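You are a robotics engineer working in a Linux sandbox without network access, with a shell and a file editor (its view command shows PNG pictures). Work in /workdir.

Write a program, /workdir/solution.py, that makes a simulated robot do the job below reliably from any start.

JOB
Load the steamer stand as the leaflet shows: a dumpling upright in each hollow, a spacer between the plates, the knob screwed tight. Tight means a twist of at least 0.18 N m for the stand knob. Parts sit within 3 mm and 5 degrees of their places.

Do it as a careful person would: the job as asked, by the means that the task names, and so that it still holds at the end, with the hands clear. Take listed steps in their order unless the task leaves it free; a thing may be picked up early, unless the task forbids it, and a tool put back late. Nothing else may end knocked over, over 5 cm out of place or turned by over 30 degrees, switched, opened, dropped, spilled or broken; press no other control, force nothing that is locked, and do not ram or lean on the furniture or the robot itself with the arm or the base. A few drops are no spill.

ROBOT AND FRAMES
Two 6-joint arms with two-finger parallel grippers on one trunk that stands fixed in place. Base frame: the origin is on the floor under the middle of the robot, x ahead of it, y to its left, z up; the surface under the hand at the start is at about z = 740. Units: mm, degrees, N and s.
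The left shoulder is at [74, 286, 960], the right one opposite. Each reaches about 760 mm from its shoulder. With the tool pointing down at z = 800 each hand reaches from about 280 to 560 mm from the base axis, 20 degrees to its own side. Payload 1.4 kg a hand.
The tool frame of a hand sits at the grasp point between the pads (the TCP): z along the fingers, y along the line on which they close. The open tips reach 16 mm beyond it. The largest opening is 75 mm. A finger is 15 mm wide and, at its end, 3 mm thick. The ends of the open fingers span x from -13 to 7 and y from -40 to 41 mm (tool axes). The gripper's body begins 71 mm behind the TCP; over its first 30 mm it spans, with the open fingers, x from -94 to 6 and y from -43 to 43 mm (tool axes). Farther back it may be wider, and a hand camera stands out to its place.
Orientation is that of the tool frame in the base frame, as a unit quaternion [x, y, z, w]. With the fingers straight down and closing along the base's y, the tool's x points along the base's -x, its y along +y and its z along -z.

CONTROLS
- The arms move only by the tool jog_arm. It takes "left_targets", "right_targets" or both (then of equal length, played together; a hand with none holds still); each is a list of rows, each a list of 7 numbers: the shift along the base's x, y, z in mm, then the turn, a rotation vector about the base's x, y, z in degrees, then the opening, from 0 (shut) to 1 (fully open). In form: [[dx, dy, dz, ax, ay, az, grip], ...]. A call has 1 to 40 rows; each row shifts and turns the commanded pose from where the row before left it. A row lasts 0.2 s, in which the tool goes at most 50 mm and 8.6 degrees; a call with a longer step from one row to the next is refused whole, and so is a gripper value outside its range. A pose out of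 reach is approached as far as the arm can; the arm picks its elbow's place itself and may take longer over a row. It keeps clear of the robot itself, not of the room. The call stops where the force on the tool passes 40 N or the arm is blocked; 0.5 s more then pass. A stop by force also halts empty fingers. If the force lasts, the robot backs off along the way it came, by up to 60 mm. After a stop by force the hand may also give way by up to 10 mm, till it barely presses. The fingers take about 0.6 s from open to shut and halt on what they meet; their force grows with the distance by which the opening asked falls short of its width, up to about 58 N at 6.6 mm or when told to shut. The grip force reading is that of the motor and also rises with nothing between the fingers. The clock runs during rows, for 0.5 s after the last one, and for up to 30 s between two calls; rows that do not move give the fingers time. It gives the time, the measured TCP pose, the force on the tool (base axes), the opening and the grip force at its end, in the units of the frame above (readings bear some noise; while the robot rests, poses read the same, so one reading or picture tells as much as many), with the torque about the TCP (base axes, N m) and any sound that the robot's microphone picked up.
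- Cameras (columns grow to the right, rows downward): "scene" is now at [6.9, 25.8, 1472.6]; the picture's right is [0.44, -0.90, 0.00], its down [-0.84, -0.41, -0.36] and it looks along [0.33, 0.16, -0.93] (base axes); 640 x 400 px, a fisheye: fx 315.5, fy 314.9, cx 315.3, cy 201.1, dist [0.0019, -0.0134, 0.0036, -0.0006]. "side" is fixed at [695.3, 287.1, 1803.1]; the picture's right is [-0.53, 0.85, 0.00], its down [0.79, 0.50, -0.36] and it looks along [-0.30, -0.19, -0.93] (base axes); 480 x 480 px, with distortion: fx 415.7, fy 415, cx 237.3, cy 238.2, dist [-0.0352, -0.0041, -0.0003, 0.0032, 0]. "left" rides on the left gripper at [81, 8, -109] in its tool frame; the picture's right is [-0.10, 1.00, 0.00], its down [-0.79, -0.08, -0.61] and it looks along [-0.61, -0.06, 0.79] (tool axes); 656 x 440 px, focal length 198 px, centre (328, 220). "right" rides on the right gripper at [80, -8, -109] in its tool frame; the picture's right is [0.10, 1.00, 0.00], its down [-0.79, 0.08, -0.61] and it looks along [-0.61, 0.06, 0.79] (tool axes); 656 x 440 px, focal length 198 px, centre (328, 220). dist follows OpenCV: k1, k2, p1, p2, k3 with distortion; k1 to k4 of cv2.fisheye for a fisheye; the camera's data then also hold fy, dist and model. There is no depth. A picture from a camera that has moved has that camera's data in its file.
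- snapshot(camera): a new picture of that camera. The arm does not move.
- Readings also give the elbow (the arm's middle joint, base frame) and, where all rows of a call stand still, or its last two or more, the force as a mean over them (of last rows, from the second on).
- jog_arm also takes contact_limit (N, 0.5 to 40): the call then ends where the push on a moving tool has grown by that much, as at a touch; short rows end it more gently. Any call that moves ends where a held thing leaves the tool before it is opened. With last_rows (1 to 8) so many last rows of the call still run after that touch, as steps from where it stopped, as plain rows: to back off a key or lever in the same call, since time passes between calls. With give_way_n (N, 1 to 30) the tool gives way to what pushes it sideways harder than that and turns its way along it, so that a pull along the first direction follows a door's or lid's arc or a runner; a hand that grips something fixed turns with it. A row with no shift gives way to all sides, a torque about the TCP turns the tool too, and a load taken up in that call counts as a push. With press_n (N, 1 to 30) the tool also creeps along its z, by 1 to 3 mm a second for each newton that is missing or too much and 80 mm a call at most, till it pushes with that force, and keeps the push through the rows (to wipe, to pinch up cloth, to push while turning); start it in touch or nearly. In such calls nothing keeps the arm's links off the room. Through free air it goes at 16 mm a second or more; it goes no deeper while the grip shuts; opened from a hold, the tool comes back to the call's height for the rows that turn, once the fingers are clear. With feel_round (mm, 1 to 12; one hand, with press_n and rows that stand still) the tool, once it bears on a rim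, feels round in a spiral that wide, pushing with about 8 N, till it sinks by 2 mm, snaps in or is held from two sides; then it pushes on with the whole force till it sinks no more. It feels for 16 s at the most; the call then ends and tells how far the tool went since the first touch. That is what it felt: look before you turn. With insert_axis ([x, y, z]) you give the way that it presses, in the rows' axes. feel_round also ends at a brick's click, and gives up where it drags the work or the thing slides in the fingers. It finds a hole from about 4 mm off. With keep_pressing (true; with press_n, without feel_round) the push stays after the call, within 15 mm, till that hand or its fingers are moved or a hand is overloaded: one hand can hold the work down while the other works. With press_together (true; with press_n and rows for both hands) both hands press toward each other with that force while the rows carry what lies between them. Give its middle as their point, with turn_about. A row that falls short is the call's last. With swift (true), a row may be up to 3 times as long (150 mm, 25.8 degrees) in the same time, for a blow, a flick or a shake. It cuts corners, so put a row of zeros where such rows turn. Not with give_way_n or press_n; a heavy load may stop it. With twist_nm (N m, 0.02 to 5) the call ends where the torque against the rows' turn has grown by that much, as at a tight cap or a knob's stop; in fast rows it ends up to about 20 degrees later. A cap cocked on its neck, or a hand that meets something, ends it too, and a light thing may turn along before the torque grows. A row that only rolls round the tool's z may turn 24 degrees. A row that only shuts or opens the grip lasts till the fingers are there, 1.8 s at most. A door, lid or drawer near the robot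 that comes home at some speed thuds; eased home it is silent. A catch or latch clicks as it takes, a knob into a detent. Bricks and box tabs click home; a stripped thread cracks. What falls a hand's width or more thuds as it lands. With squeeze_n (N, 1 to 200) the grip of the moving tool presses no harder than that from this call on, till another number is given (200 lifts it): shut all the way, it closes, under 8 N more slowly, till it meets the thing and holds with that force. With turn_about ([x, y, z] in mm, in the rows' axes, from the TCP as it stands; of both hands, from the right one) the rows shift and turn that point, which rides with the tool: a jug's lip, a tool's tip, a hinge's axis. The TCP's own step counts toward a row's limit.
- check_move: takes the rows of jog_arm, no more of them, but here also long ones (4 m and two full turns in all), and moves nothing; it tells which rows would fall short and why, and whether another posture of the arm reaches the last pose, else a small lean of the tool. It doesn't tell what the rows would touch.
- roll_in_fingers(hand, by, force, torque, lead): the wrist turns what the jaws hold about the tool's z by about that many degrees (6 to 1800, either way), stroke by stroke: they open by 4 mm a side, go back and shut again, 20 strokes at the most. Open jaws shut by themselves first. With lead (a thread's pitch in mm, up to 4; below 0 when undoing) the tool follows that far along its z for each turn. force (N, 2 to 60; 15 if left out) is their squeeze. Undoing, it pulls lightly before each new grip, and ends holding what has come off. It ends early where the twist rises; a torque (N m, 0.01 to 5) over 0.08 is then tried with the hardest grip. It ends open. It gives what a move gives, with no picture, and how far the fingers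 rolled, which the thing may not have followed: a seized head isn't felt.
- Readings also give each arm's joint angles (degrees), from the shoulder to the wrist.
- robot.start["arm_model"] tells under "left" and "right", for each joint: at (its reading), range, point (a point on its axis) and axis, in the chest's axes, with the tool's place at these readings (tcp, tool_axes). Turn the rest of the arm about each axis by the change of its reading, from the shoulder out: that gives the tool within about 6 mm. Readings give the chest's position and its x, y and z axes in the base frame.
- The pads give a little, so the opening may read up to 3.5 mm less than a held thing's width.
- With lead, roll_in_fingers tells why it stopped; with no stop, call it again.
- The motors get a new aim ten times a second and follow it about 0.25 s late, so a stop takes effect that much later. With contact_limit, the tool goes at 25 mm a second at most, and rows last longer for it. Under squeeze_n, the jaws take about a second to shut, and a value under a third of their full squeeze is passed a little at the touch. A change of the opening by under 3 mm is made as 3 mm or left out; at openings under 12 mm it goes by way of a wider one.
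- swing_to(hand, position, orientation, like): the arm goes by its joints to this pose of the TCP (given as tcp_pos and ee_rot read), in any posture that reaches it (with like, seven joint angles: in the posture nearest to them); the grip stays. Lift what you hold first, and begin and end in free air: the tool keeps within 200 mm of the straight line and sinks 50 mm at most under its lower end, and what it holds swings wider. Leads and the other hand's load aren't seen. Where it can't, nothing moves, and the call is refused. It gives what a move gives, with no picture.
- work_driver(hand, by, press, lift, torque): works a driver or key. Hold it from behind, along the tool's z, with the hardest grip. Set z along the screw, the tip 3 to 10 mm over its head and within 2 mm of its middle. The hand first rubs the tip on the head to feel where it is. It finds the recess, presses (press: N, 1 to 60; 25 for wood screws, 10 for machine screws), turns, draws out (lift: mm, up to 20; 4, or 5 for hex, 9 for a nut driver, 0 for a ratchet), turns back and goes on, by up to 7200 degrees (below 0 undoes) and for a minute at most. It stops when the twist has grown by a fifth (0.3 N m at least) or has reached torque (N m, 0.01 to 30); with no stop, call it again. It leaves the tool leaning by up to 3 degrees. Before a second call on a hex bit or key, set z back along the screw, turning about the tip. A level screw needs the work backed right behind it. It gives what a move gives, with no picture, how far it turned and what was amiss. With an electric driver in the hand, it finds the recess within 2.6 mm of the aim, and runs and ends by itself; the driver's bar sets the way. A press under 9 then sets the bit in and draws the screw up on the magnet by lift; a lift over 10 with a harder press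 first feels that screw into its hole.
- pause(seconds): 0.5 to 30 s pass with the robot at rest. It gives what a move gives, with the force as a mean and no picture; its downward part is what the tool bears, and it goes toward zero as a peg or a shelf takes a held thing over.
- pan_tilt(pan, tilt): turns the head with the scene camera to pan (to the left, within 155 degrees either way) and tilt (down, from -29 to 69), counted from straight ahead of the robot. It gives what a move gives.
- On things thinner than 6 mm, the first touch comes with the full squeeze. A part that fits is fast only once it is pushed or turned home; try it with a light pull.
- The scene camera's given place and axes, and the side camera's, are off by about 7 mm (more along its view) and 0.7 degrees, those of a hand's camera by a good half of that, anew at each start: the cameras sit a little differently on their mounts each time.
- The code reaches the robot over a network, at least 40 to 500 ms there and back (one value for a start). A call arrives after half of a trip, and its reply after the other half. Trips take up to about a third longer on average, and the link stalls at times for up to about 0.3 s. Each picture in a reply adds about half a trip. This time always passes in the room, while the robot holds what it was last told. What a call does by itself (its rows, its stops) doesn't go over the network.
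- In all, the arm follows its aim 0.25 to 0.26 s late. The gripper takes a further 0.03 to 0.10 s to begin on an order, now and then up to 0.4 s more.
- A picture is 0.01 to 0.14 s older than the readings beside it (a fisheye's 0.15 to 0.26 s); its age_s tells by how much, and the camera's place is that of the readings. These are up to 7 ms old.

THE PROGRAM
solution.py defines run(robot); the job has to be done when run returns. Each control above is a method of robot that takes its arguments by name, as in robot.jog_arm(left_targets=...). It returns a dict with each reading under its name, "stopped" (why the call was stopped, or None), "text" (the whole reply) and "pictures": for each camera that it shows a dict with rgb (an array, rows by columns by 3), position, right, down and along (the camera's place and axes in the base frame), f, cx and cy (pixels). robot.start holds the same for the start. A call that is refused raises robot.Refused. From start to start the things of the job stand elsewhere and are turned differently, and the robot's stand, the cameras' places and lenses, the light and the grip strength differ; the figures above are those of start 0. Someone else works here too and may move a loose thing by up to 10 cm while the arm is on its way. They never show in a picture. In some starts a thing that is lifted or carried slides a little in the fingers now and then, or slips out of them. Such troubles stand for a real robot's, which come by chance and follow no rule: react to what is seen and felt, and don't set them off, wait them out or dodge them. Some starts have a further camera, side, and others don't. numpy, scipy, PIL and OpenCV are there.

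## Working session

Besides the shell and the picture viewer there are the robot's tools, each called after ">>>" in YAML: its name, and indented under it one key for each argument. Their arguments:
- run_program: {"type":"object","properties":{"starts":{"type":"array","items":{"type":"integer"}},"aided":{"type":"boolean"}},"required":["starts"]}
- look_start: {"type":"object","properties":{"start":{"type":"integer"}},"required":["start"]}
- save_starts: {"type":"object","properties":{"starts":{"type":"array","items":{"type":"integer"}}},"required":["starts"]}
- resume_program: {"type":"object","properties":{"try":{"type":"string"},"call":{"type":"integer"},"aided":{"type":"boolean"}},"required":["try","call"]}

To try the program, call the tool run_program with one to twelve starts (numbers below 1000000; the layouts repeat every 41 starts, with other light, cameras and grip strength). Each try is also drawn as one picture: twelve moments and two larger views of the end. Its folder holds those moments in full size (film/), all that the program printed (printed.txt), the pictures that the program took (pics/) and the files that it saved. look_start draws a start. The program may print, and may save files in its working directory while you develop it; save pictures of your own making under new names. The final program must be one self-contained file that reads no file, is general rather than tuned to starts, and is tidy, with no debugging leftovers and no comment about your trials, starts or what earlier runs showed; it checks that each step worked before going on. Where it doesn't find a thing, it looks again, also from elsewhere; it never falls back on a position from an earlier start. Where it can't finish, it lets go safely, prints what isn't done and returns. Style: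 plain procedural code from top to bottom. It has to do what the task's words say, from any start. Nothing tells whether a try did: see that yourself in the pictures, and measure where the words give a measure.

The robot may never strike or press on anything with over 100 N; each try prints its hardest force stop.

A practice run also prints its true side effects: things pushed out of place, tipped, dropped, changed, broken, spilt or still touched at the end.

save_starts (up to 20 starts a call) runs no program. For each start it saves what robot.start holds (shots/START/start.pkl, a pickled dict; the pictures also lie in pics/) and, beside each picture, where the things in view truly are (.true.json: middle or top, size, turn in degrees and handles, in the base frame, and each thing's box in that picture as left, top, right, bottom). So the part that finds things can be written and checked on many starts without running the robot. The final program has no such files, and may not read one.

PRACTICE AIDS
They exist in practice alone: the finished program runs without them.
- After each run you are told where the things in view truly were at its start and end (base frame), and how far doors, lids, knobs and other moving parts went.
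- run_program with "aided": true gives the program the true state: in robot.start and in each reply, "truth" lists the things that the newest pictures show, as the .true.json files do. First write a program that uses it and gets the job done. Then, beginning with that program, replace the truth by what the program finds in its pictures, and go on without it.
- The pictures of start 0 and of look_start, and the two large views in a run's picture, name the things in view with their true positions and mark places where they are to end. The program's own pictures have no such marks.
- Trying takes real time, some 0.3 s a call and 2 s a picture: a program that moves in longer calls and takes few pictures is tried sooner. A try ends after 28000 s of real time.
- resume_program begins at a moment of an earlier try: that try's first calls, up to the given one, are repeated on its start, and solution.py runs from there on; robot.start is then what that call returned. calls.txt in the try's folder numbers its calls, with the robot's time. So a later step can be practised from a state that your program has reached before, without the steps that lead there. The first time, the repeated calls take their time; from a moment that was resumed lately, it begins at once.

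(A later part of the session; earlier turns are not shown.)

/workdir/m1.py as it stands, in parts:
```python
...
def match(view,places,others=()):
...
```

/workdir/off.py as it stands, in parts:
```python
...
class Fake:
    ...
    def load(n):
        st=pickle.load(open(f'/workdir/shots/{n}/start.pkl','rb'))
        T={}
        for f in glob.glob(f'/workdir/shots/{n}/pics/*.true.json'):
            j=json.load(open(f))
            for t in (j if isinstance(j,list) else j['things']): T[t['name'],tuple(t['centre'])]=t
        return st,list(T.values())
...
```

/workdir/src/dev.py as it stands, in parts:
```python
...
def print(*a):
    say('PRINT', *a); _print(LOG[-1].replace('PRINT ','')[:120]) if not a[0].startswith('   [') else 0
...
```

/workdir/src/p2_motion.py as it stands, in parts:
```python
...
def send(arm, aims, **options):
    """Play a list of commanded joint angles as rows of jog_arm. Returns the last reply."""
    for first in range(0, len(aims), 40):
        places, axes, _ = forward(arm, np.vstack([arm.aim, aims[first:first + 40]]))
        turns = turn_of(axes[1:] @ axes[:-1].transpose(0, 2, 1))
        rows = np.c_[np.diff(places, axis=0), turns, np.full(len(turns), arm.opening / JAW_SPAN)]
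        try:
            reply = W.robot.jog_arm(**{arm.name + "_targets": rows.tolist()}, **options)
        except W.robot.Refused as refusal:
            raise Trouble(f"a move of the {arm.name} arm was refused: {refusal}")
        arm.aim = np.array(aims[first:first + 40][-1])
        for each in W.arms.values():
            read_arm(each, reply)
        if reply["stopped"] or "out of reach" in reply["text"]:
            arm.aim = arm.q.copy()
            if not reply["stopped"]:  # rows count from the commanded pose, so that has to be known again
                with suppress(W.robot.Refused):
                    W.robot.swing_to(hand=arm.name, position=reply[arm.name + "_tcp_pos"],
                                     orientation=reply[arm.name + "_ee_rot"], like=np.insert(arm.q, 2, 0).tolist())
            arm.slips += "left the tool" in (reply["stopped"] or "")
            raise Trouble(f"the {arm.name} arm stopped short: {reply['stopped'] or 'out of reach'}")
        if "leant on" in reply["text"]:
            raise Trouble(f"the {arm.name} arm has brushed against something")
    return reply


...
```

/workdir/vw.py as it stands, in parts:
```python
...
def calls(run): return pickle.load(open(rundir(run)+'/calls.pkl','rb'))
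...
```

```bash
cd /workdir && cat src/dev.py build.sh ex4.py ed.py cl.py lg.py
```

```text
# ---- development only
import pickle as _pk, time as _tm, traceback as _tb
np.set_printoptions(precision=2, suppress=True, linewidth=170)
CALLS = []; VIEWS = []
class Proxy:
    def __init__(s, robot):
        s.r = robot; s.start = robot.start; s.Refused = robot.Refused; s.truth = []; s.n = 0; s.base = 0; s.shots = 0; s.time = 0; s.last = robot.start
        CALLS.append(('start', {}, robot.start))
    def __getattr__(s, name):
        def call(**kw):
            s.n += 1
            try: r = getattr(s.r, name)(**kw)
            except s.Refused as e:
                CALLS.append((name, {**kw, 'why': str(e)}, 'refused')); print('   [%d] refused %s' % (s.n, e)); raise
            s.time = r.get('time', s.time); s.last = r
            if name == 'snapshot': s.truth = r.get('truth') or []
            for p in (r.get('pictures') or {}).values(): p['shot'] = s.shots; s.shots += 1
            rr = dict(r)
            if rr.get('pictures'):
                rr['pictures'] = {c: {**p, 'rgb': None} for c, p in rr['pictures'].items()}
            CALLS.append((name, kw, rr))
            extra = [l for l in r['text'].split('\n') if not l.startswith(('left_', 'right_', 'chest', 'head', 'time', 'taken', 'left joints', 'right joints'))]
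            if extra: print('   [%d] %s' % (s.n, ' / '.join(extra)[:400]))
            return r
        return call
def tag(view, name):
    VIEWS.append(dict(tag=name, call=W.robot.n, camera=view.camera, place=view.place, axes=view.axes, focal=view.focal, centre=view.centre,
        lens={k: v for k, v in view.lens.items() if k != 'rgb'}, shot=view.lens['shot'],
        tool=view_tool_pose(W.arms[view.camera], view) if view.camera in HANDS else None, width=getattr(view, 'width', None)))
    return view
LOG = []; _print = print
def say(*a):
    LOG.append(' '.join(['[%d %.0fs]' % (W.robot.n + W.robot.base, W.robot.time)] + [str(x) for x in a]))
def print(*a):
    say('PRINT', *a); _print(LOG[-1].replace('PRINT ','')[:120]) if not a[0].startswith('   [') else 0
NAMES = {'stand': 'steamer stand', 'plate': 'steamer plate', 'spacer': 'brass spacer', 'knob': 'stand knob', 'dumpling': 'rice dumpling'}
def vs_truth(thing):
    """true base minus believed base, true tilt and yaw"""
    T = [t for t in W.robot.truth if t['name'] == NAMES[thing.kind]]
    if not T: return 'T none'
    D = [np.array(t['centre']) - (20 if thing.kind == 'dumpling' else HEIGHT[thing.kind] / 2) * thing.axes[:, 2] - thing.place for t in T]
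    n = np.argmin(length(np.array(D)))
    return 'T %s tilt %s' % (np.round(D[n], 1), T[n].get('tilt'))
def truth(name):
    return [np.array(t['centre']) for t in W.robot.start.get('truth', []) if t['name'] == name]
def dev_run(robot, body):
    t = _tm.time(); c = _tm.process_time()
    try: body(Proxy(robot))
    except Exception: LOG.append(_tb.format_exc()); _print(_tb.format_exc()[-500:])
    finally:
        if type(robot).__name__ != 'Replay':
            _pk.dump(CALLS, open('calls.pkl', 'wb')); _pk.dump(VIEWS, open('views.pkl', 'wb'))
            open('log.txt', 'w').write('\n'.join(LOG) + '\n')
        _print('real %.0f cpu %.0f' % (_tm.time() - t, _tm.process_time() - c))
_look = look
def look(arm):
    import inspect
    return tag(_look(arm), inspect.stack()[1].function)
note = say
def miss_of(arm, place, axes):
    p, a = tool_pose(arm); return np.r_[p - place, turn_of(a @ axes.T)]
class _P(_pk.Pickler):
    def persistent_id(s, o): return 'R' if o is Record else None
    def reducer_override(s, o):
        if isinstance(o, Record): return (Record, (), vars(o))
        return NotImplemented
class _U(_pk.Unpickler):
    def persistent_load(s, i): return Record
def checkpoint():
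    if type(W.robot.r).__name__ == 'Replay': return
    d = {k: v for k, v in vars(W).items() if k != 'robot'}; d['map_looks'] = d['map_looks'].astype(np.uint8)
    keep = {n: a.view for n, a in W.arms.items()}
    for a in W.arms.values(): a.view = a.view and Record(camera=a.name, rgb=np.zeros((440, 656, 3), np.uint8)[..., :0], lens={}, focal=a.view.focal, centre=a.view.centre)
    with open('state_%02d_%d.pkl' % (len(stack()), W.robot.n + W.robot.base), 'wb') as f: _P(f, 4).dump(d)
    for n, a in W.arms.items(): a.view = keep[n]
    say('== stack', len(stack()))
def load_state(robot, path):
    vars(W).clear(); vars(W).update(_U(open(path, 'rb')).load()); W.robot = robot; W.map_looks = W.map_looks.astype(np.float32)
    if robot is not None: robot.base = int(path.split('_')[-1][:-4])
    W.to_leaflet=W.walls[1][0]; W.gathered=getattr(W,'gathered',len(stack())>1)
    for a in W.arms.values(): a.slips=getattr(a,'slips',0)
    if not hasattr(W,'mirages'):
        W.mirages=[]
        for t in W.things: t.sure=True; t.tilt=None
        for a in W.arms.values(): a.pinch=0; a.shut=False
    for n,a in W.arms.items():
        if not hasattr(a,'bears'):
            a.bears=0.0; W.sightings[n]=[(q,w,gravity_torques(a,q)[0],p,x) for q,w,p,x in W.sightings[n]]
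_head_view = head_view
def head_view(*a): return tag(_head_view(*a), 'head')
_wake = wake
def wake(robot): _wake(robot)
_run = run
#!/bin/bash
# ./build.sh            -> final program; ./build.sh FILE -> dev build with FILE as main (defines body(robot))
cd /workdir
if [ -z "$1" ]; then cat src/p*.py > solution.py
else (cat src/p*.py src/dev.py $1; echo; echo "def run(robot): dev_run(robot, body)") > solution.py; fi
python3 -c "import ast;ast.parse(open('solution.py').read())" && wc -l solution.py
def body(robot): _run(robot)
p1,p2,p3,p4,p5,p6,p7=['/workdir/src/'+x for x in 'p1_kin.py p2_motion.py p3_calib.py p4_things.py p5_plan.py p6_skills.py p7_job.py'.split()]
def sub(f,a,b,n=1):
    s=open(f).read(); assert s.count(a)>=1,(f,a); assert n==0 or s.count(a)==n,(f,a,s.count(a)); open(f,'w').write(s.replace(a,b))
def fn(f,name,new):
    """replace a whole top-level function"""
    import re
    s=open(f).read(); m=re.search(r'^def %s\(.*?(?=\n\n\n|\Z)'%name,s,re.S|re.M); assert m,name
    open(f,'w').write(s[:m.start()]+new.strip('\n')+('\n' if m.end()==len(s) else '')+s[m.end():])
"""cl.py RUN A B : the calls between two numbers"""
import sys,pickle,glob,numpy as np
C=pickle.load(open(sorted(glob.glob(f'/workdir/runs/{sys.argv[1]}*'))[0]+'/calls.pkl','rb'))
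for n in range(int(sys.argv[2]),int(sys.argv[3])+1):
    k,kw,r=C[n]
    if r=='refused': print(n,k,'refused');continue
    if k=='snapshot':
        T=[t for t in r.get('truth') or [] if 'dumpling' in t['name']]
        print(n,'snap',kw['camera'],[(np.round(t['centre'],1).tolist(),t.get('tilt')) for t in sorted(T,key=lambda t:np.linalg.norm(np.array(t['centre'])-P))[:1]]);continue
    if k!='jog_arm': print(n,k);continue
    h='left' if 'left_targets' in kw else 'right'; R=np.array(kw[h+'_targets']); P=np.array(r[h+'_tcp_pos'])
    print(n,h[0],len(R),'ask %.1f'%(R[-1,6]*75),kw.get('squeeze_n',''),'d',R[:,:3].sum(0).round(0),'t %.1f'%r['time'],P,'w',r[h+'_width'],'f',r[h+'_finger_force'],(r['stopped'] or '')[:40])
"""lg.py RUN A B : log lines between two calls"""
import sys,glob,re
for l in open(sorted(glob.glob(f'/workdir/runs/{sys.argv[1]}*'))[0]+'/log.txt'):
    m=re.match(r'\[(\d+) ',l)
    if m and int(sys.argv[2])<=int(m[1])<=int(sys.argv[3]) and (len(sys.argv)<5 or re.search(sys.argv[4],l)): print(re.sub(r'\s+',' ',l).replace('[ ','[')[:170])
```

```bash
cd /workdir && python3 cl.py 041_start19 150 215 2>&1 | cut -c1-170; python3 lg.py 041_start19 150 215 | cut -c1-260 | head -40
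```

```text
150 r 1 ask 30.8  d [0. 0. 0.] t 237.4 [346.  -60.2 768.4] w 30.4 f 0.2 stopped in row 1 (right hand): the held 
151 r 1 ask 50.0  d [0. 0. 0.] t 238.2 [345.8 -59.9 768.3] w 50.3 f 0.0 
152 r 1 ask 50.0  d [2. 1. 2.] t 239.0 [345.7 -59.5 768.3] w 50.3 f 0.0 
153 r 1 ask 0.0  d [0. 0. 0.] t 241.1 [345.8 -59.2 768.4] w 26.9 f 12.9 
154 r 1 ask 26.5  d [0. 0. 0.] t 241.9 [345.9 -59.3 768.4] w 25.4 f 4.7 
155 r 1 ask 50.0  d [0. 0. 0.] t 242.8 [346.  -59.4 768.4] w 50.3 f 0.1 
156 r 8 ask 50.0  d [ 5.  3. 57.] t 245.0 [346.1 -59.7 814.8] w 50.3 f 0.0 
157 snap right [([345.0, -58.0, 764.0], 0)]
158 r 1 ask 50.0  d [ -5.  -3. -11.] t 246.6 [345.9 -58.7 815.1] w 50.3 f 0.0 
159 r 1 ask 50.0  d [0. 0. 0.] t 247.4 [346.  -58.8 815. ] w 50.3 f 0.1 
160 r 9 ask 50.0  d [ 72. -70. -10.] t 249.9 [ 414.6 -128.5  811.6] w 50.3 f 0.2 
161 snap right [([413.0, -127.0, 764.0], 0)]
162 r 6 ask 50.0  d [-11.  -0. -35.] t 252.2 [ 414.4 -127.1  780.4] w 50.3 f 0.1 
163 r 6 ask 50.0  d [ 5. -1. -9.] t 254.0 [ 414.2 -128.4  768.5] w 50.3 f 0.1 
164 r 1 ask 50.0 200 d [0. 0. 0.] t 254.8 [ 414.3 -128.4  768.5] w 50.3 f 0.0 
165 r 2 ask 35.3  d [0. 0. 0.] t 256.5 [ 414.7 -128.3  768.3] w 35.9 f 0.0 
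166 r 1 ask 32.3  d [0. 0. 0.] t 257.4 [ 414.5 -128.4  768.3] w 31.6 f 1.7 stopped in row 1 (right hand): the held 
167 r 1 ask 50.0  d [0. 0. 0.] t 258.4 [ 414.6 -127.9  768.5] w 50.3 f 0.1 
168 r 2 ask 35.3  d [0. 0. 0.] t 259.6 [ 414.8 -127.9  768.5] w 35.5 f 0.1 
169 r 1 ask 32.3  d [0. 0. 0.] t 260.4 [ 414.8 -128.   768.5] w 30.8 f 2.9 stopped in row 1 (right hand): the held 
170 r 1 ask 50.0  d [0. 0. 0.] t 261.4 [ 414.6 -127.7  768.5] w 49.9 f 0.2 
171 r 3 ask 50.0  d [2. 3. 9.] t 262.6 [ 414.  -128.1  768.3] w 49.9 f 0.1 
172 r 2 ask 35.3  d [0. 0. 0.] t 263.8 [ 414.2 -128.1  768.2] w 34.7 f 0.0 
173 r 1 ask 32.3  d [0. 0. 0.] t 265.4 [ 414.  -128.1  768. ] w 32.0 f 9.1 
174 r 1 ask 50.0  d [0. 0. 0.] t 266.3 [ 413.7 -127.4  767.9] w 49.5 f 0.1 
175 r 2 ask 35.3  d [0. 0. 0.] t 267.5 [ 413.6 -127.3  768. ] w 35.9 f 0.0 
176 r 1 ask 32.3  d [0. 0. 0.] t 268.4 [ 413.5 -127.8  768.1] w 31.6 f 1.6 stopped in row 1 (right hand): the held 
177 r 1 ask 50.0  d [0. 0. 0.] t 269.3 [ 413.3 -127.7  767.7] w 50.3 f 0.0 
178 r 3 ask 50.0  d [ 2. -6. -7.] t 270.5 [ 415.2 -129.5  767.1] w 50.3 f 0.1 
179 r 2 ask 35.3  d [0. 0. 0.] t 271.7 [ 414.9 -130.5  766.5] w 35.5 f 0.4 
180 r 1 ask 32.3  d [0. 0. 0.] t 272.6 [ 415.1 -130.5  766.5] w 31.6 f 1.6 stopped in row 1 (right hand): the held 
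181 r 1 ask 50.0  d [0. 0. 0.] t 273.6 [ 414.9 -129.7  766.9] w 50.3 f 0.1 
182 r 8 ask 50.0  d [ 7.  3. 61.] t 275.8 [ 414.7 -129.7  811.9] w 50.3 f 0.1 
183 snap right [([414.0, -128.0, 764.0], 0)]
184 r 26 ask 50.0  d [-230. -409.  247.] t 282.7 [ 195.7 -535.5 1067.4] w 50.3 f 0.0 
185 l 1 ask 75.0  d [ 1. -1.  1.] t 283.6 [ 194.8  535.8 1065.8] w 74.9 f 0.0 
186 l 1 ask 50.0  d [0. 0. 0.] t 284.6 [ 194.9  535.7 1065.8] w 49.9 f 0.1 
187 l 29 ask 50.0  d [ 139. -531. -264.] t 291.5 [338.2   1.5 811. ] w 49.9 f 0.0 
188 snap left [([345.0, 10.0, 764.0], 0)]
189 l 6 ask 50.0  d [ 8. -5. -9.] t 293.8 [339.3   2.2 783.9] w 49.9 f 0.1 
190 l 5 ask 50.0  d [ -1.   4. -29.] t 295.4 [3.422e+02 3.000e-01 7.703e+02] w 49.9 f 0.1 
191 l 5 ask 50.0  d [ 2. -1. 30.] t 297.0 [339.2   3.1 785.4] w 49.9 f 0.0 
192 l 6 ask 50.0  d [ -3.   3. -30.] t 298.7 [339.6   2.7 769.2] w 49.9 f 0.2 
193 l 1 ask 50.0  d [0. 0. 0.] t 299.5 [339.6   2.6 769.3] w 49.9 f 0.0 
194 l 1 ask 34.3  d [0. 0. 0.] t 300.6 [339.9   2.7 769.3] w 34.3 f 1.5 stopped in row 1 (left hand): the held t
195 l 1 ask 50.0  d [0. 0. 0.] t 301.6 [340.2   2.5 769.6] w 50.3 f 0.0 
196 l 1 ask 34.3  d [0. 0. 0.] t 302.6 [340.4   2.6 769.6] w 32.8 f 2.0 stopped in row 1 (left hand): the held t
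197 l 1 ask 50.0  d [0. 0. 0.] t 303.5 [340.4   2.6 769.6] w 49.9 f 0.0 
198 l 3 ask 50.0  d [ 6. -1. 12.] t 304.7 [341.9   3.6 771.8] w 49.9 f 0.1 
199 l 1 ask 34.3  d [0. 0. 0.] t 305.8 [341.9   3.5 771.9] w 33.9 f 1.3 stopped in row 1 (left hand): the held t
200 l 1 ask 50.0  d [0. 0. 0.] t 306.9 [341.2   3.7 771.3] w 49.9 f 0.0 
201 l 1 ask 34.3  d [0. 0. 0.] t 307.9 [341.4   4.1 771.3] w 33.1 f 2.0 stopped in row 1 (left hand): the held t
202 l 1 ask 50.0  d [0. 0. 0.] t 308.8 [341.3   3.8 771.3] w 50.3 f 0.1 
203 l 3 ask 50.0  d [-5. -4. -5.] t 310.0 [339.3   1.1 771.7] w 50.3 f 0.1 
204 l 1 ask 34.3  d [0. 0. 0.] t 311.0 [339.3   1.  771.6] w 33.1 f 1.8 stopped in row 1 (left hand): the held t
205 l 1 ask 50.0  d [0. 0. 0.] t 311.9 [340.3   1.3 772. ] w 49.9 f 0.0 
206 l 1 ask 34.3  d [0. 0. 0.] t 312.9 [340.3   1.2 772.1] w 33.1 f 1.8 stopped in row 1 (left hand): the held t
207 l 4 ask 34.3  d [ 7. -4. 48.] t 314.3 [343.1   1.1 806. ] w 33.1 f 1.2 
208 snap left [([345.0, 6.0, 797.0], 1)]
209 l 6 ask 34.3  d [ -8.  13. -59.] t 316.6 [340.4   4.8 771.3] w 33.1 f 2.0 
210 l 1 ask 50.0  d [0. 0. 0.] t 317.6 [339.5   5.4 768.8] w 50.3 f 0.0 
211 l 3 ask 50.0  d [ 4. -3.  3.] t 318.7 [340.4   6.8 768.8] w 50.3 f 0.0 
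212 l 1 ask 34.3  d [0. 0. 0.] t 319.7 [340.9   7.3 768.8] w 33.1 f 1.5 stopped in row 1 (left hand): the held t
213 l 1 ask 50.0  d [0. 0. 0.] t 320.7 [340.7   6.9 769.1] w 50.3 f 0.1 
214 l 1 ask 34.3  d [0. 0. 0.] t 321.6 [340.5   6.7 769.1] w 32.8 f 2.1 stopped in row 1 (left hand): the held t
215 l 1 ask 50.0  d [0. 0. 0.] t 322.6 [340.4   6.6 769.1] w 49.5 f 0.0 
[150 237s] PRINT [150] stopped in row 1 (right hand): the held thing left the tool; the commanded pose is now the measured one 
[157 245s] spot dumpling True (array([342.67, -58.44, 744. ]), array([-1.92, -0.46, 0. ]), 0) 1.00 0.64 0.47 doubt 0.11 T [2.3 0.4 0. ] tilt 0 
[157 245s] G A4 r 0 [343. -58.] 4 30.8/3.3 30.4/3.3 30.4/0.2 25.4/4.7 
[161 250s] spot dumpling True (array([412.23, -126.28, 744. ]), array([-0.28, 0.22, 0. ]), 0) 1.00 1.00 0.76 doubt 0.15 T [0.8 -0.7 0. ] tilt 0 
[163 254s] down [-0.81 -0.11 -1.69] [-1.7 -0.2 0.5] 
[166 257s] PRINT [166] stopped in row 1 (right hand): the held thing left the tool; the commanded pose is now the measured one 
[169 260s] PRINT [169] stopped in row 1 (right hand): the held thing left the tool; the commanded pose is now the measured one 
[176 268s] PRINT [176] stopped in row 1 (right hand): the held thing left the tool; the commanded pose is now the measured one 
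[180 273s] PRINT [180] stopped in row 1 (right hand): the held thing left the tool; the commanded pose is now the measured one 
[183 276s] spot dumpling True (array([412.98, -128.1 , 744. ]), array([0.74, -1.82, 0. ]), 0) 1.00 1.00 0.69 doubt 0.15 T [1. 0.1 0. ] tilt 0 
[183 276s] G P32.3 r 0 [413. -128.] 5 31.6/1.7! 30.8/2.9! 32.0/9.1 31.6/1.6! 31.6/1.6! 
[187 292s] HELD BACK [-0.09 -1.3 1.34 -1.01 0.43 0.95] [1. 1. 1. -1. -0. 0.] 
[188 292s] spot dumpling True (array([344.77, 9.31, 744. ]), array([-0.25, -0.55, 0. ]), 0) 1.00 1.00 0.80 doubt 0.16 T [0.2 0.7 0. ] tilt 0 
[190 295s] HELD BACK [-0.09 -1.06 1.91 -1.31 0.81 1.04] [-0. 1. -1. 1. 0. 0.] 
[190 295s] down [-2.14 2.45 -0.69] [-0.5 0.3 0.1] 
[192 299s] down [0.45 0.03 0.37] [-1.9 1.7 -0.3] 
[194 301s] PRINT [194] stopped in row 1 (left hand): the held thing left the tool; the commanded pose is now the measured one 
[196 303s] PRINT [196] stopped in row 1 (left hand): the held thing left the tool; the commanded pose is now the measured one 
[199 306s] PRINT [199] stopped in row 1 (left hand): the held thing left the tool; the commanded pose is now the measured one 
[201 308s] PRINT [201] stopped in row 1 (left hand): the held thing left the tool; the commanded pose is now the measured one 
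[204 311s] PRINT [204] stopped in row 1 (left hand): the held thing left the tool; the commanded pose is now the measured one 
[206 313s] PRINT [206] stopped in row 1 (left hand): the held thing left the tool; the commanded pose is now the measured one 
[212 320s] PRINT [212] stopped in row 1 (left hand): the held thing left the tool; the commanded pose is now the measured one 
[214 322s] PRINT [214] stopped in row 1 (left hand): the held thing left the tool; the commanded pose is now the measured one 
```

```bash
cd /workdir && python3 lg.py 041_start19 0 400 'HELD' | cut -c1-120 | head -50; python3 cl.py 041_start19 0 150 2>&1 | grep ' l ' | cut -c1-150 | tail -60
```

```text
[187 292s] HELD BACK [-0.09 -1.3 1.34 -1.01 0.43 0.95] [1. 1. 1. -1. -0. 0.] 
[190 295s] HELD BACK [-0.09 -1.06 1.91 -1.31 0.81 1.04] [-0. 1. -1. 1. 0. 0.] 
[273 401s] HELD BACK [0.35 -1.72 1.94 -0.62 0.42 1.17] [1. 1. 1. -1. -0. 0.] 
[275 403s] HELD BACK [0.62 -2.01 2.57 -1.24 1.16 1.34] [0. -1. 1. -1. 0. 0.] 
[276 405s] HELD BACK [0.64 -2.07 2.62 -1.23 1.14 1.37] [0. 1. -1. 1. 0. 0.] 
[277 406s] HELD BACK [0.63 -1.79 2.46 -1.13 1.09 1.47] [0. -1. 1. -1. 0. 0.] 
[278 408s] HELD BACK [0.68 -1.88 2.46 -1.15 1.11 1.52] [0. 1. -1. 1. 0. 0.] 
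[287 421s] HELD BACK [0.16 -1.86 2.45 -1.17 0.17 0.49] [0. -1. -1. 1. 0. 0.] 
[291 426s] HELD BACK [0.48 -2.38 2.97 -1.36 1.18 1.42] [-0. 1. 1. -1. 0. 0.] 
[293 429s] HELD BACK [0.68 -1.96 2.75 -1.39 1.2 1.38] [0. -1. 1. -1. 0. 0.] 
[294 431s] HELD BACK [0.57 -2.01 2.78 -1.37 1.07 1.18] [0. 1. -1. 1. 0. 0.] 
[295 432s] HELD BACK [0.62 -1.52 1.97 -0.7 1.15 1.22] [0. -1. 1. -1. 0. 0.] 
[296 434s] HELD BACK [0.63 -2. 2.86 -1.45 1.18 1.23] [0. 1. -1. 1. 0. 0.] 
[304 443s] HELD BACK [0.72 -1.79 3.08 -1.29 1.09 0.8 ] [0. -1. 1. -1. 0. 1.] 
[311 451s] HELD BACK [0.13 -1.86 2.27 -1.24 1. 0.92] [-0. -1. 1. -0. 0. 0.] 
[384 549s] HELD BACK [0.52 0.37 -1.17 1.06 0.11 0.7 ] [1. 1. -1. 1. -1. -1.] 
1 l 28 ask 75.0  d [-157.  353.  112.] t 6.2 [ 195.3  535.8 1063.9] w 74.9 f 0.0 
3 l 17 ask 75.0  d [ 195. -264.  -73.] t 16.3 [388.7 271.  999.4] w 74.9 f 0.1 
5 l 17 ask 75.0  d [ 66. -41. -15.] t 20.7 [454.7 229.9 987.9] w 74.9 f 0.0 
7 l 14 ask 75.0  d [-34. -98.  13.] t 24.4 [421.5 130.3 991.3] w 74.9 f 0.0 
9 l 12 ask 75.0  d [ -57. -141.   62.] t 27.7 [ 363.4   -4.1 1042. ] w 74.9 f 0.0 
11 l 17 ask 75.0  d [-97.  60. -79.] t 32.0 [270.6  48.4 986.8] w 74.9 f 0.0 
13 l 19 ask 75.0  d [21. 59.  9.] t 36.7 [288.6 108.3 986.5] w 74.9 f 0.0 
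15 l 15 ask 75.0  d [126.  27.  -5.] t 40.6 [412.5 136.8 987.6] w 74.9 f 0.1 
17 l 14 ask 75.0  d [18. 97. 22.] t 44.3 [ 434.1  235.  1001.5] w 74.9 f 0.0 
19 l 14 ask 75.0  d [ -1. 149. -17.] t 48.0 [432.9 379.3 992.8] w 74.9 f 0.1 
21 l 18 ask 75.0  d [-238.  155.   76.] t 52.5 [ 196.8  535.9 1067.4] w 74.9 f 0.0 
```

```bash
cd /workdir && cat > hb.py <<'EOF'
"""hb.py RUNS: stops and HELD BACK per arm, in order"""
import sys,glob,pickle,re,numpy as np
for pat in sys.argv[1:]:
  for d in sorted(glob.glob(f'runs/{pat}*')):
    try: C=pickle.load(open(d+'/calls.pkl','rb'))
    except Exception: continue
    hb={int(m[1]) for l in open(d+'/log.txt') if 'HELD' in l and (m:=re.match(r'\[(\d+) ',l))}
    out=[]
    for n,(k,kw,r) in enumerate(C):
        if r=='refused': out.append(f'{n}:refused-{k}'); continue
        if k=='swing_to': out.append(f'{n}:SWING{kw["hand"][0]}')
        if k!='jog_arm': continue
        h='l' if 'left_targets' in kw else 'r'; R=np.array(kw.get('left_targets') or kw['right_targets'])
        if r['stopped']: out.append(f'{n}:STOP{h}'+('m' if abs(R[:,:3]).sum()>15 else 's')+('' if 'left the tool' in r['stopped'] else '!'))
        if n in hb: out.append(h)
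    s=' '.join(out); s=re.sub(r'\b([lr])( \1\b)+',lambda m:m[1]+'x%d'%((len(m[0])+1)//2),s)
    print(d[5:],s[:420])
EOF
python3 hb.py 040 2>&1 | tail -14
```

```text
040_start41 rx3 l rx29
040_start42 l r lx4 rx3 lx3 r lx2 r l rx2 lx11 r l r lx3
040_start43 lx3 rx2 l rx9 lx3 rx3 lx4 rx7 l r l rx4
040_start55 lx10 537:STOPrs lx11 r lx65
040_start58 lx2 375:STOPlm rx4 l rx9 lx2 rx26 lx3 rx5 lx2 rx11 l rx4 l rx8 lx6 rx4
040_start59 lx16 841:SWINGl lx4
040_start60 r lx2 rx3 lx15
040_start61 rx2 l r lx2 r lx26
040_start62 r lx19
040_start63 l r lx2 r 451:STOPlm 452:STOPls l rx3 l rx2 lx2 r lx6
040_start64 rx2 l rx6 l rx4 lx2 r lx3 r lx2 r lx2 r l r lx4
040_start9 lx4 rx4 l
```

```bash
cd /workdir && python3 lg.py 040_start41 0 2000 'HELD' | cut -c1-120 | head -34; python3 lg.py 040_start62 0 2000 'HELD' | cut -c1-120 | head -20
```

```text
[234 446s] HELD BACK [-0.07 0.69 -1.37 0.6 0.08 -0.01] [-1. 1. -1. 1. 1. -1.] 
[242 458s] HELD BACK [-0.2 -0.99 -1.42 0.85 0.23 0.76] [-0. -0. -1. 1. 0. 0.] 
[386 773s] HELD BACK [0.37 0.66 -1.4 0.68 0.93 0.2 ] [0. 1. -1. 1. 0. 0.] 
[470 977s] HELD BACK [0.32 -0.59 1.25 -0.52 -0.03 0.02] [-1. 1. -1. 1. -1. -1.] 
[626 1340s] HELD BACK [-0.17 0.62 -1.16 0.51 -0.02 -0.91] [-0. 1. -1. 1. 1. -0.] 
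[638 1372s] HELD BACK [0.63 -0.59 1.2 -0.32 0.19 0.69] [-1. -1. 1. -1. -1. -1.] 
[755 1636s] HELD BACK [0.38 0.63 -1.26 0.56 0.98 -0.47] [0. 1. -1. 1. 0. -0.] 
[767 1664s] HELD BACK [0.08 -0.5 -1.35 0.82 0.71 -0.59] [-0. -0. -1. 1. 0. -0.] 
[769 1672s] HELD BACK [0.84 -0.96 1.44 -0.25 0.65 0.77] [-1. -1. 1. -1. -1. -1.] 
[876 1934s] HELD BACK [0.41 -0.7 1.43 -0.38 0.5 0.48] [-1. -1. 1. -1. -1. -1.] 
[963 2156s] HELD BACK [0.39 -0.79 1.37 -0.76 0.2 0.5 ] [-1. 1. -1. 1. -1. -1.] 
[965 2162s] HELD BACK [0.3 -1.33 1.74 -1.38 -0.58 0.14] [-1. 1. -1. -0. -0. 1.] 
[967 2164s] HELD BACK [0.43 -1.18 1.29 -0.49 0.49 0.87] [0. 1. 1. -1. 0. 0.] 
[973 2173s] HELD BACK [0.22 -1.19 1.65 -0.94 -0.12 0.49] [0. -1. -1. 1. -0. 0.] 
[981 2184s] HELD BACK [0.57 -0.79 1.58 -0.49 0.89 1.19] [-1. -1. -1. 1. 0. 0.] 
[1050 2349s] HELD BACK [0.85 -0.94 1.1 -0.49 0.05 0.88] [-1. -1. 1. 1. -0. -1.] 
[1078 2412s] HELD BACK [-0.16 0.26 -1.94 1.13 0.75 0.1 ] [1. -0. 1. -1. 0. 0.] 
[1080 2414s] HELD BACK [0.15 0.9 -1.91 1.22 0.94 -1.03] [0. 1. -1. 1. 0. -0.] 
[1081 2416s] HELD BACK [-0.37 0.87 -1.77 1.2 -0.39 -0.7 ] [-0. -1. 1. -1. -0. -0.] 
[1082 2418s] HELD BACK [-0.37 0.98 -2.07 1.39 0.78 -0.44] [-0. 1. -1. 1. 0. -0.] 
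[1084 2422s] HELD BACK [-0.43 0.72 -1.41 0.84 0.97 -0.41] [-0. 1. -1. 1. 0. -0.] 
[1085 2424s] HELD BACK [-0.58 0.82 -1.71 0.99 -0.46 -0.72] [-0. -1. 1. -1. -0. -0.] 
[1086 2426s] HELD BACK [-0.46 1.01 -1.75 1.1 0.8 0.24] [-0. 1. -1. 1. 0. 0.] 
[1087 2428s] HELD BACK [-0.54 0.7 -1.44 0.62 -0.29 -0.65] [-0. -1. 1. -1. -0. -0.] 
[1090 2432s] HELD BACK [-0.06 1.04 -1.75 1.3 0.16 -0.29] [-0. 1. -1. 1. 1. -0.] 
[1102 2465s] HELD BACK [0.85 -0.86 1.51 -0.5 0.59 0.8 ] [-1. -1. 1. -1. -1. -1.] 
[1155 2586s] HELD BACK [0.06 -0.58 1.28 -1.68 0.07 0.1 ] [1. -1. 1. -0. 1. 1.] 
[1159 2598s] HELD BACK [-0.22 0.74 1.21 -0.85 -0.51 -0.05] [-1. 0. -1. 1. -1. -1.] 
[1171 2631s] HELD BACK [0.45 -1.18 1.62 -0.58 -0.23 0.39] [-1. -1. 1. 1. -0. -1.] 
[1182 2664s] HELD BACK [0.42 -1.37 1.76 0.04 0.28 0.72] [1. 1. -1. 0. 0. 0.] 
[1184 2666s] HELD BACK [0.59 -1.67 2.05 -1.23 -0.89 0.77] [0. 1. 1. -1. -0. 0.] 
[1189 2674s] HELD BACK [0.18 -0.78 1.44 -0.74 -0.31 0.68] [0. -1. -1. 1. -0. 0.] 
[1194 2684s] HELD BACK [0.21 -1.34 1.95 -0.39 -0.01 -0.14] [-1. -1. -1. 1. -0. -0.] 
[331 692s] HELD BACK [-0.19 -0.84 1.26 -0.64 0.41 -0.14] [1. 1. -1. 1. -0. -0.] 
[374 773s] HELD BACK [0.29 -0.4 1.43 -0.51 0.4 0.47] [0. 1. -1. 1. 0. 0.] 
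[380 784s] HELD BACK [-0.25 -0.87 1.9 -1.07 -0.49 -0.54] [-0. -1. -1. 1. -0. -0.] 
[685 1555s] HELD BACK [-0.14 0.47 -1.07 0.59 0.75 -0.16] [1. 1. -1. 1. 0. 1.] 
[689 1564s] HELD BACK [0.18 0.81 -1.32 1.15 0.05 -0.14] [-1. 1. -1. 0. -1. -1.] 
[838 1998s] HELD BACK [0.35 0.79 -1.19 0.92 -0.07 0.08] [-1. 1. -1. 0. -1. -1.] 
[844 2012s] HELD BACK [0.03 0.7 -1.17 0.08 0.06 -0.02] [-1. 1. -1. -1. -1. -1.] 
[912 2204s] HELD BACK [0.17 0.82 -1.44 1.18 -0.03 -0.17] [-1. 1. -1. 0. -1. -1.] 
[960 2351s] HELD BACK [-0.39 1.35 -2. 1.5 -0.44 -0.24] [-0. 0. -0. 1. -0. -1.] 
[974 2390s] HELD BACK [0.64 -0.14 -1.05 1.6 -0.18 0.28] [0. -1. 1. -1. -0. -1.] 
[983 2414s] HELD BACK [-0.5 0.77 -2.26 0.95 0.4 -0.62] [1. 1. -1. 1. 0. 1.] 
[987 2423s] HELD BACK [0.04 1.17 -2.56 1.87 -0.07 -0.11] [-1. 1. -1. 0. -1. -1.] 
[993 2438s] HELD BACK [-0.58 1.16 -2.59 1.02 -0.24 -0.55] [-1. -1. 1. -1. -1. -1.] 
[995 2443s] HELD BACK [0.34 1.1 -3.73 1.3 -0.73 0.21] [-1. 1. -0. 1. -0. -1.] 
[997 2448s] HELD BACK [0.5 0.26 -1.29 0.75 0.14 0.39] [-1. -1. 1. 0. 1. 1.] 
[1035 2565s] HELD BACK [-0.47 1.28 -1.62 1.21 -0.43 -0.51] [-0. 0. -0. 1. -0. -1.] 
[1058 2629s] HELD BACK [-0.01 0.93 -1.59 0.57 0.86 -0.28] [1. 1. -1. 1. 0. 1.] 
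[1062 2638s] HELD BACK [0.21 0.95 -1.84 1.43 -0.29 -0.26] [-1. 1. -1. 0. -1. -1.] 
[1066 2648s] HELD BACK [-0.37 0.69 -1.39 0.73 0.07 -0.6 ] [1. -1. 1. -0. -1. 1.] 
[1068 2653s] HELD BACK [-0.37 0.76 -1.41 0.04 -0.08 -0.28] [-1. -1. 1. -1. -1. -1.] 
```

```bash
cd /workdir && cat > hb2.py <<'EOF'
"""hb2.py RUN: integrated command minus measured, in bins"""
import sys,glob,pickle,numpy as np
from scipy.spatial.transform import Rotation as R
np.set_printoptions(precision=1,suppress=True,linewidth=170)
for pat in sys.argv[1:]:
  d=sorted(glob.glob(f'runs/{pat}*'))[0]; C=pickle.load(open(d+'/calls.pkl','rb')); print(d)
  for h in ('left','right'):
    s=C[0][2]; P=np.array(s[h+'_tcp_pos']); Q=R.from_quat(s[h+'_ee_rot']); E=[]
    for n,(k,kw,r) in enumerate(C):
        if r=='refused' or k not in('jog_arm','swing_to'): continue
        if k=='jog_arm' and h+'_targets' in kw:
            for row in kw[h+'_targets']: P=P+row[:3]; Q=R.from_rotvec(np.radians(row[3:6]))*Q
        if r['stopped'] or k=='swing_to' and kw['hand']==h: P=np.array(r[h+'_tcp_pos']); Q=R.from_quat(r[h+'_ee_rot']); print('  reset',n)
        if k=='jog_arm' and h+'_targets' in kw: E.append(np.r_[n,P-r[h+'_tcp_pos'],np.degrees((Q*R.from_quat(r[h+'_ee_rot']).inv()).as_rotvec())])
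    E=np.array(E)
    for c in np.array_split(E,max(len(E)//70,1)): print(' ',h,int(c[0,0]),int(c[-1,0]),np.median(c[:,1:],0),c[:,1:].std(0))
EOF
python3 hb2.py 040_start41 040_start62 2>&1 | tail -40
```

```text
runs/040_start41
  left 1 283 [ 0.5 -0.   0.3 -0.2 -0.2  0.1] [2.5 2.1 6.6 0.8 1.1 0.5]
  left 284 546 [-0.6 -0.   0.6  0.  -0.2  0. ] [2.5 1.6 5.9 0.6 0.7 0.7]
  left 547 770 [-1.3 -0.4  0.5 -0.1 -0.2 -0.1] [2.4 1.9 6.1 0.6 0.7 0.7]
  left 771 929 [-0.4 -0.5 -0.2  0.1 -0.2 -0.3] [2.3 1.5 5.8 0.5 0.7 0.6]
  left 936 1193 [ 0.3 -0.5 -1.3  0.1 -0.3 -0.6] [2.4 1.6 5.8 0.6 0.8 0.7]
  right 2 207 [ 1.7  0.1  1.4  0.1 -0.2 -0. ] [2.3 2.2 7.4 0.8 0.9 0.5]
  right 208 386 [ 2.6  0.3  2.7  0.1 -0.2 -0.1] [2.8 2.6 8.9 0.7 0.9 0.5]
  right 387 636 [ 2.6 -0.3  1.2 -0.2 -0.3  0. ] [ 2.3  2.8 14.5  1.4  0.8  0.6]
  right 638 963 [ 3.   1.6  1.1 -0.2 -0.3  0.1] [ 3.   3.  13.   1.2  0.8  0.6]
  right 965 1194 [ 2.9  2.9  0.8 -0.2 -0.1  0.2] [ 2.8  2.5 10.6  1.1  0.9  0.6]
runs/040_start62
  left 1 130 [ 0.4 -0.2  1.3 -0.1 -0.2 -0. ] [2.8 1.9 7.5 0.6 1.  0.5]
  left 132 236 [ 0.4 -1.1  1.5 -0.2 -0.3 -0.2] [2.6 2.  6.7 0.7 0.8 0.4]
  left 237 362 [ 0.1 -0.4  0.9  0.1 -0.3 -0.1] [3.4 2.1 9.6 0.8 0.9 0.5]
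  left 364 483 [-0.4 -0.5  0.3 -0.2 -0.2 -0.3] [2.6 2.1 7.5 0.8 0.8 0.4]
  left 484 620 [-0.4  0.3 -0.1  0.1 -0.1 -0.2] [2.3 1.7 5.  0.6 0.6 0.6]
  left 622 771 [ 0.2 -0.5  1.6 -0.1 -0.  -0.3] [2.2 1.7 4.4 0.6 0.6 0.6]
  left 773 922 [ 1.3 -1.6  1.8 -0.1 -0.  -0.3] [2.4 2.1 4.1 0.6 0.6 0.7]
  left 936 1072 [ 2.7 -1.1  5.2 -0.1 -0.1 -0.2] [2.3 1.7 4.8 0.6 0.6 0.6]
  right 2 1084 [ 0.  -1.1 -0.9 -0.4  0.2 -0.1] [2.8 2.3 5.3 0.8 0.7 0.8]
```

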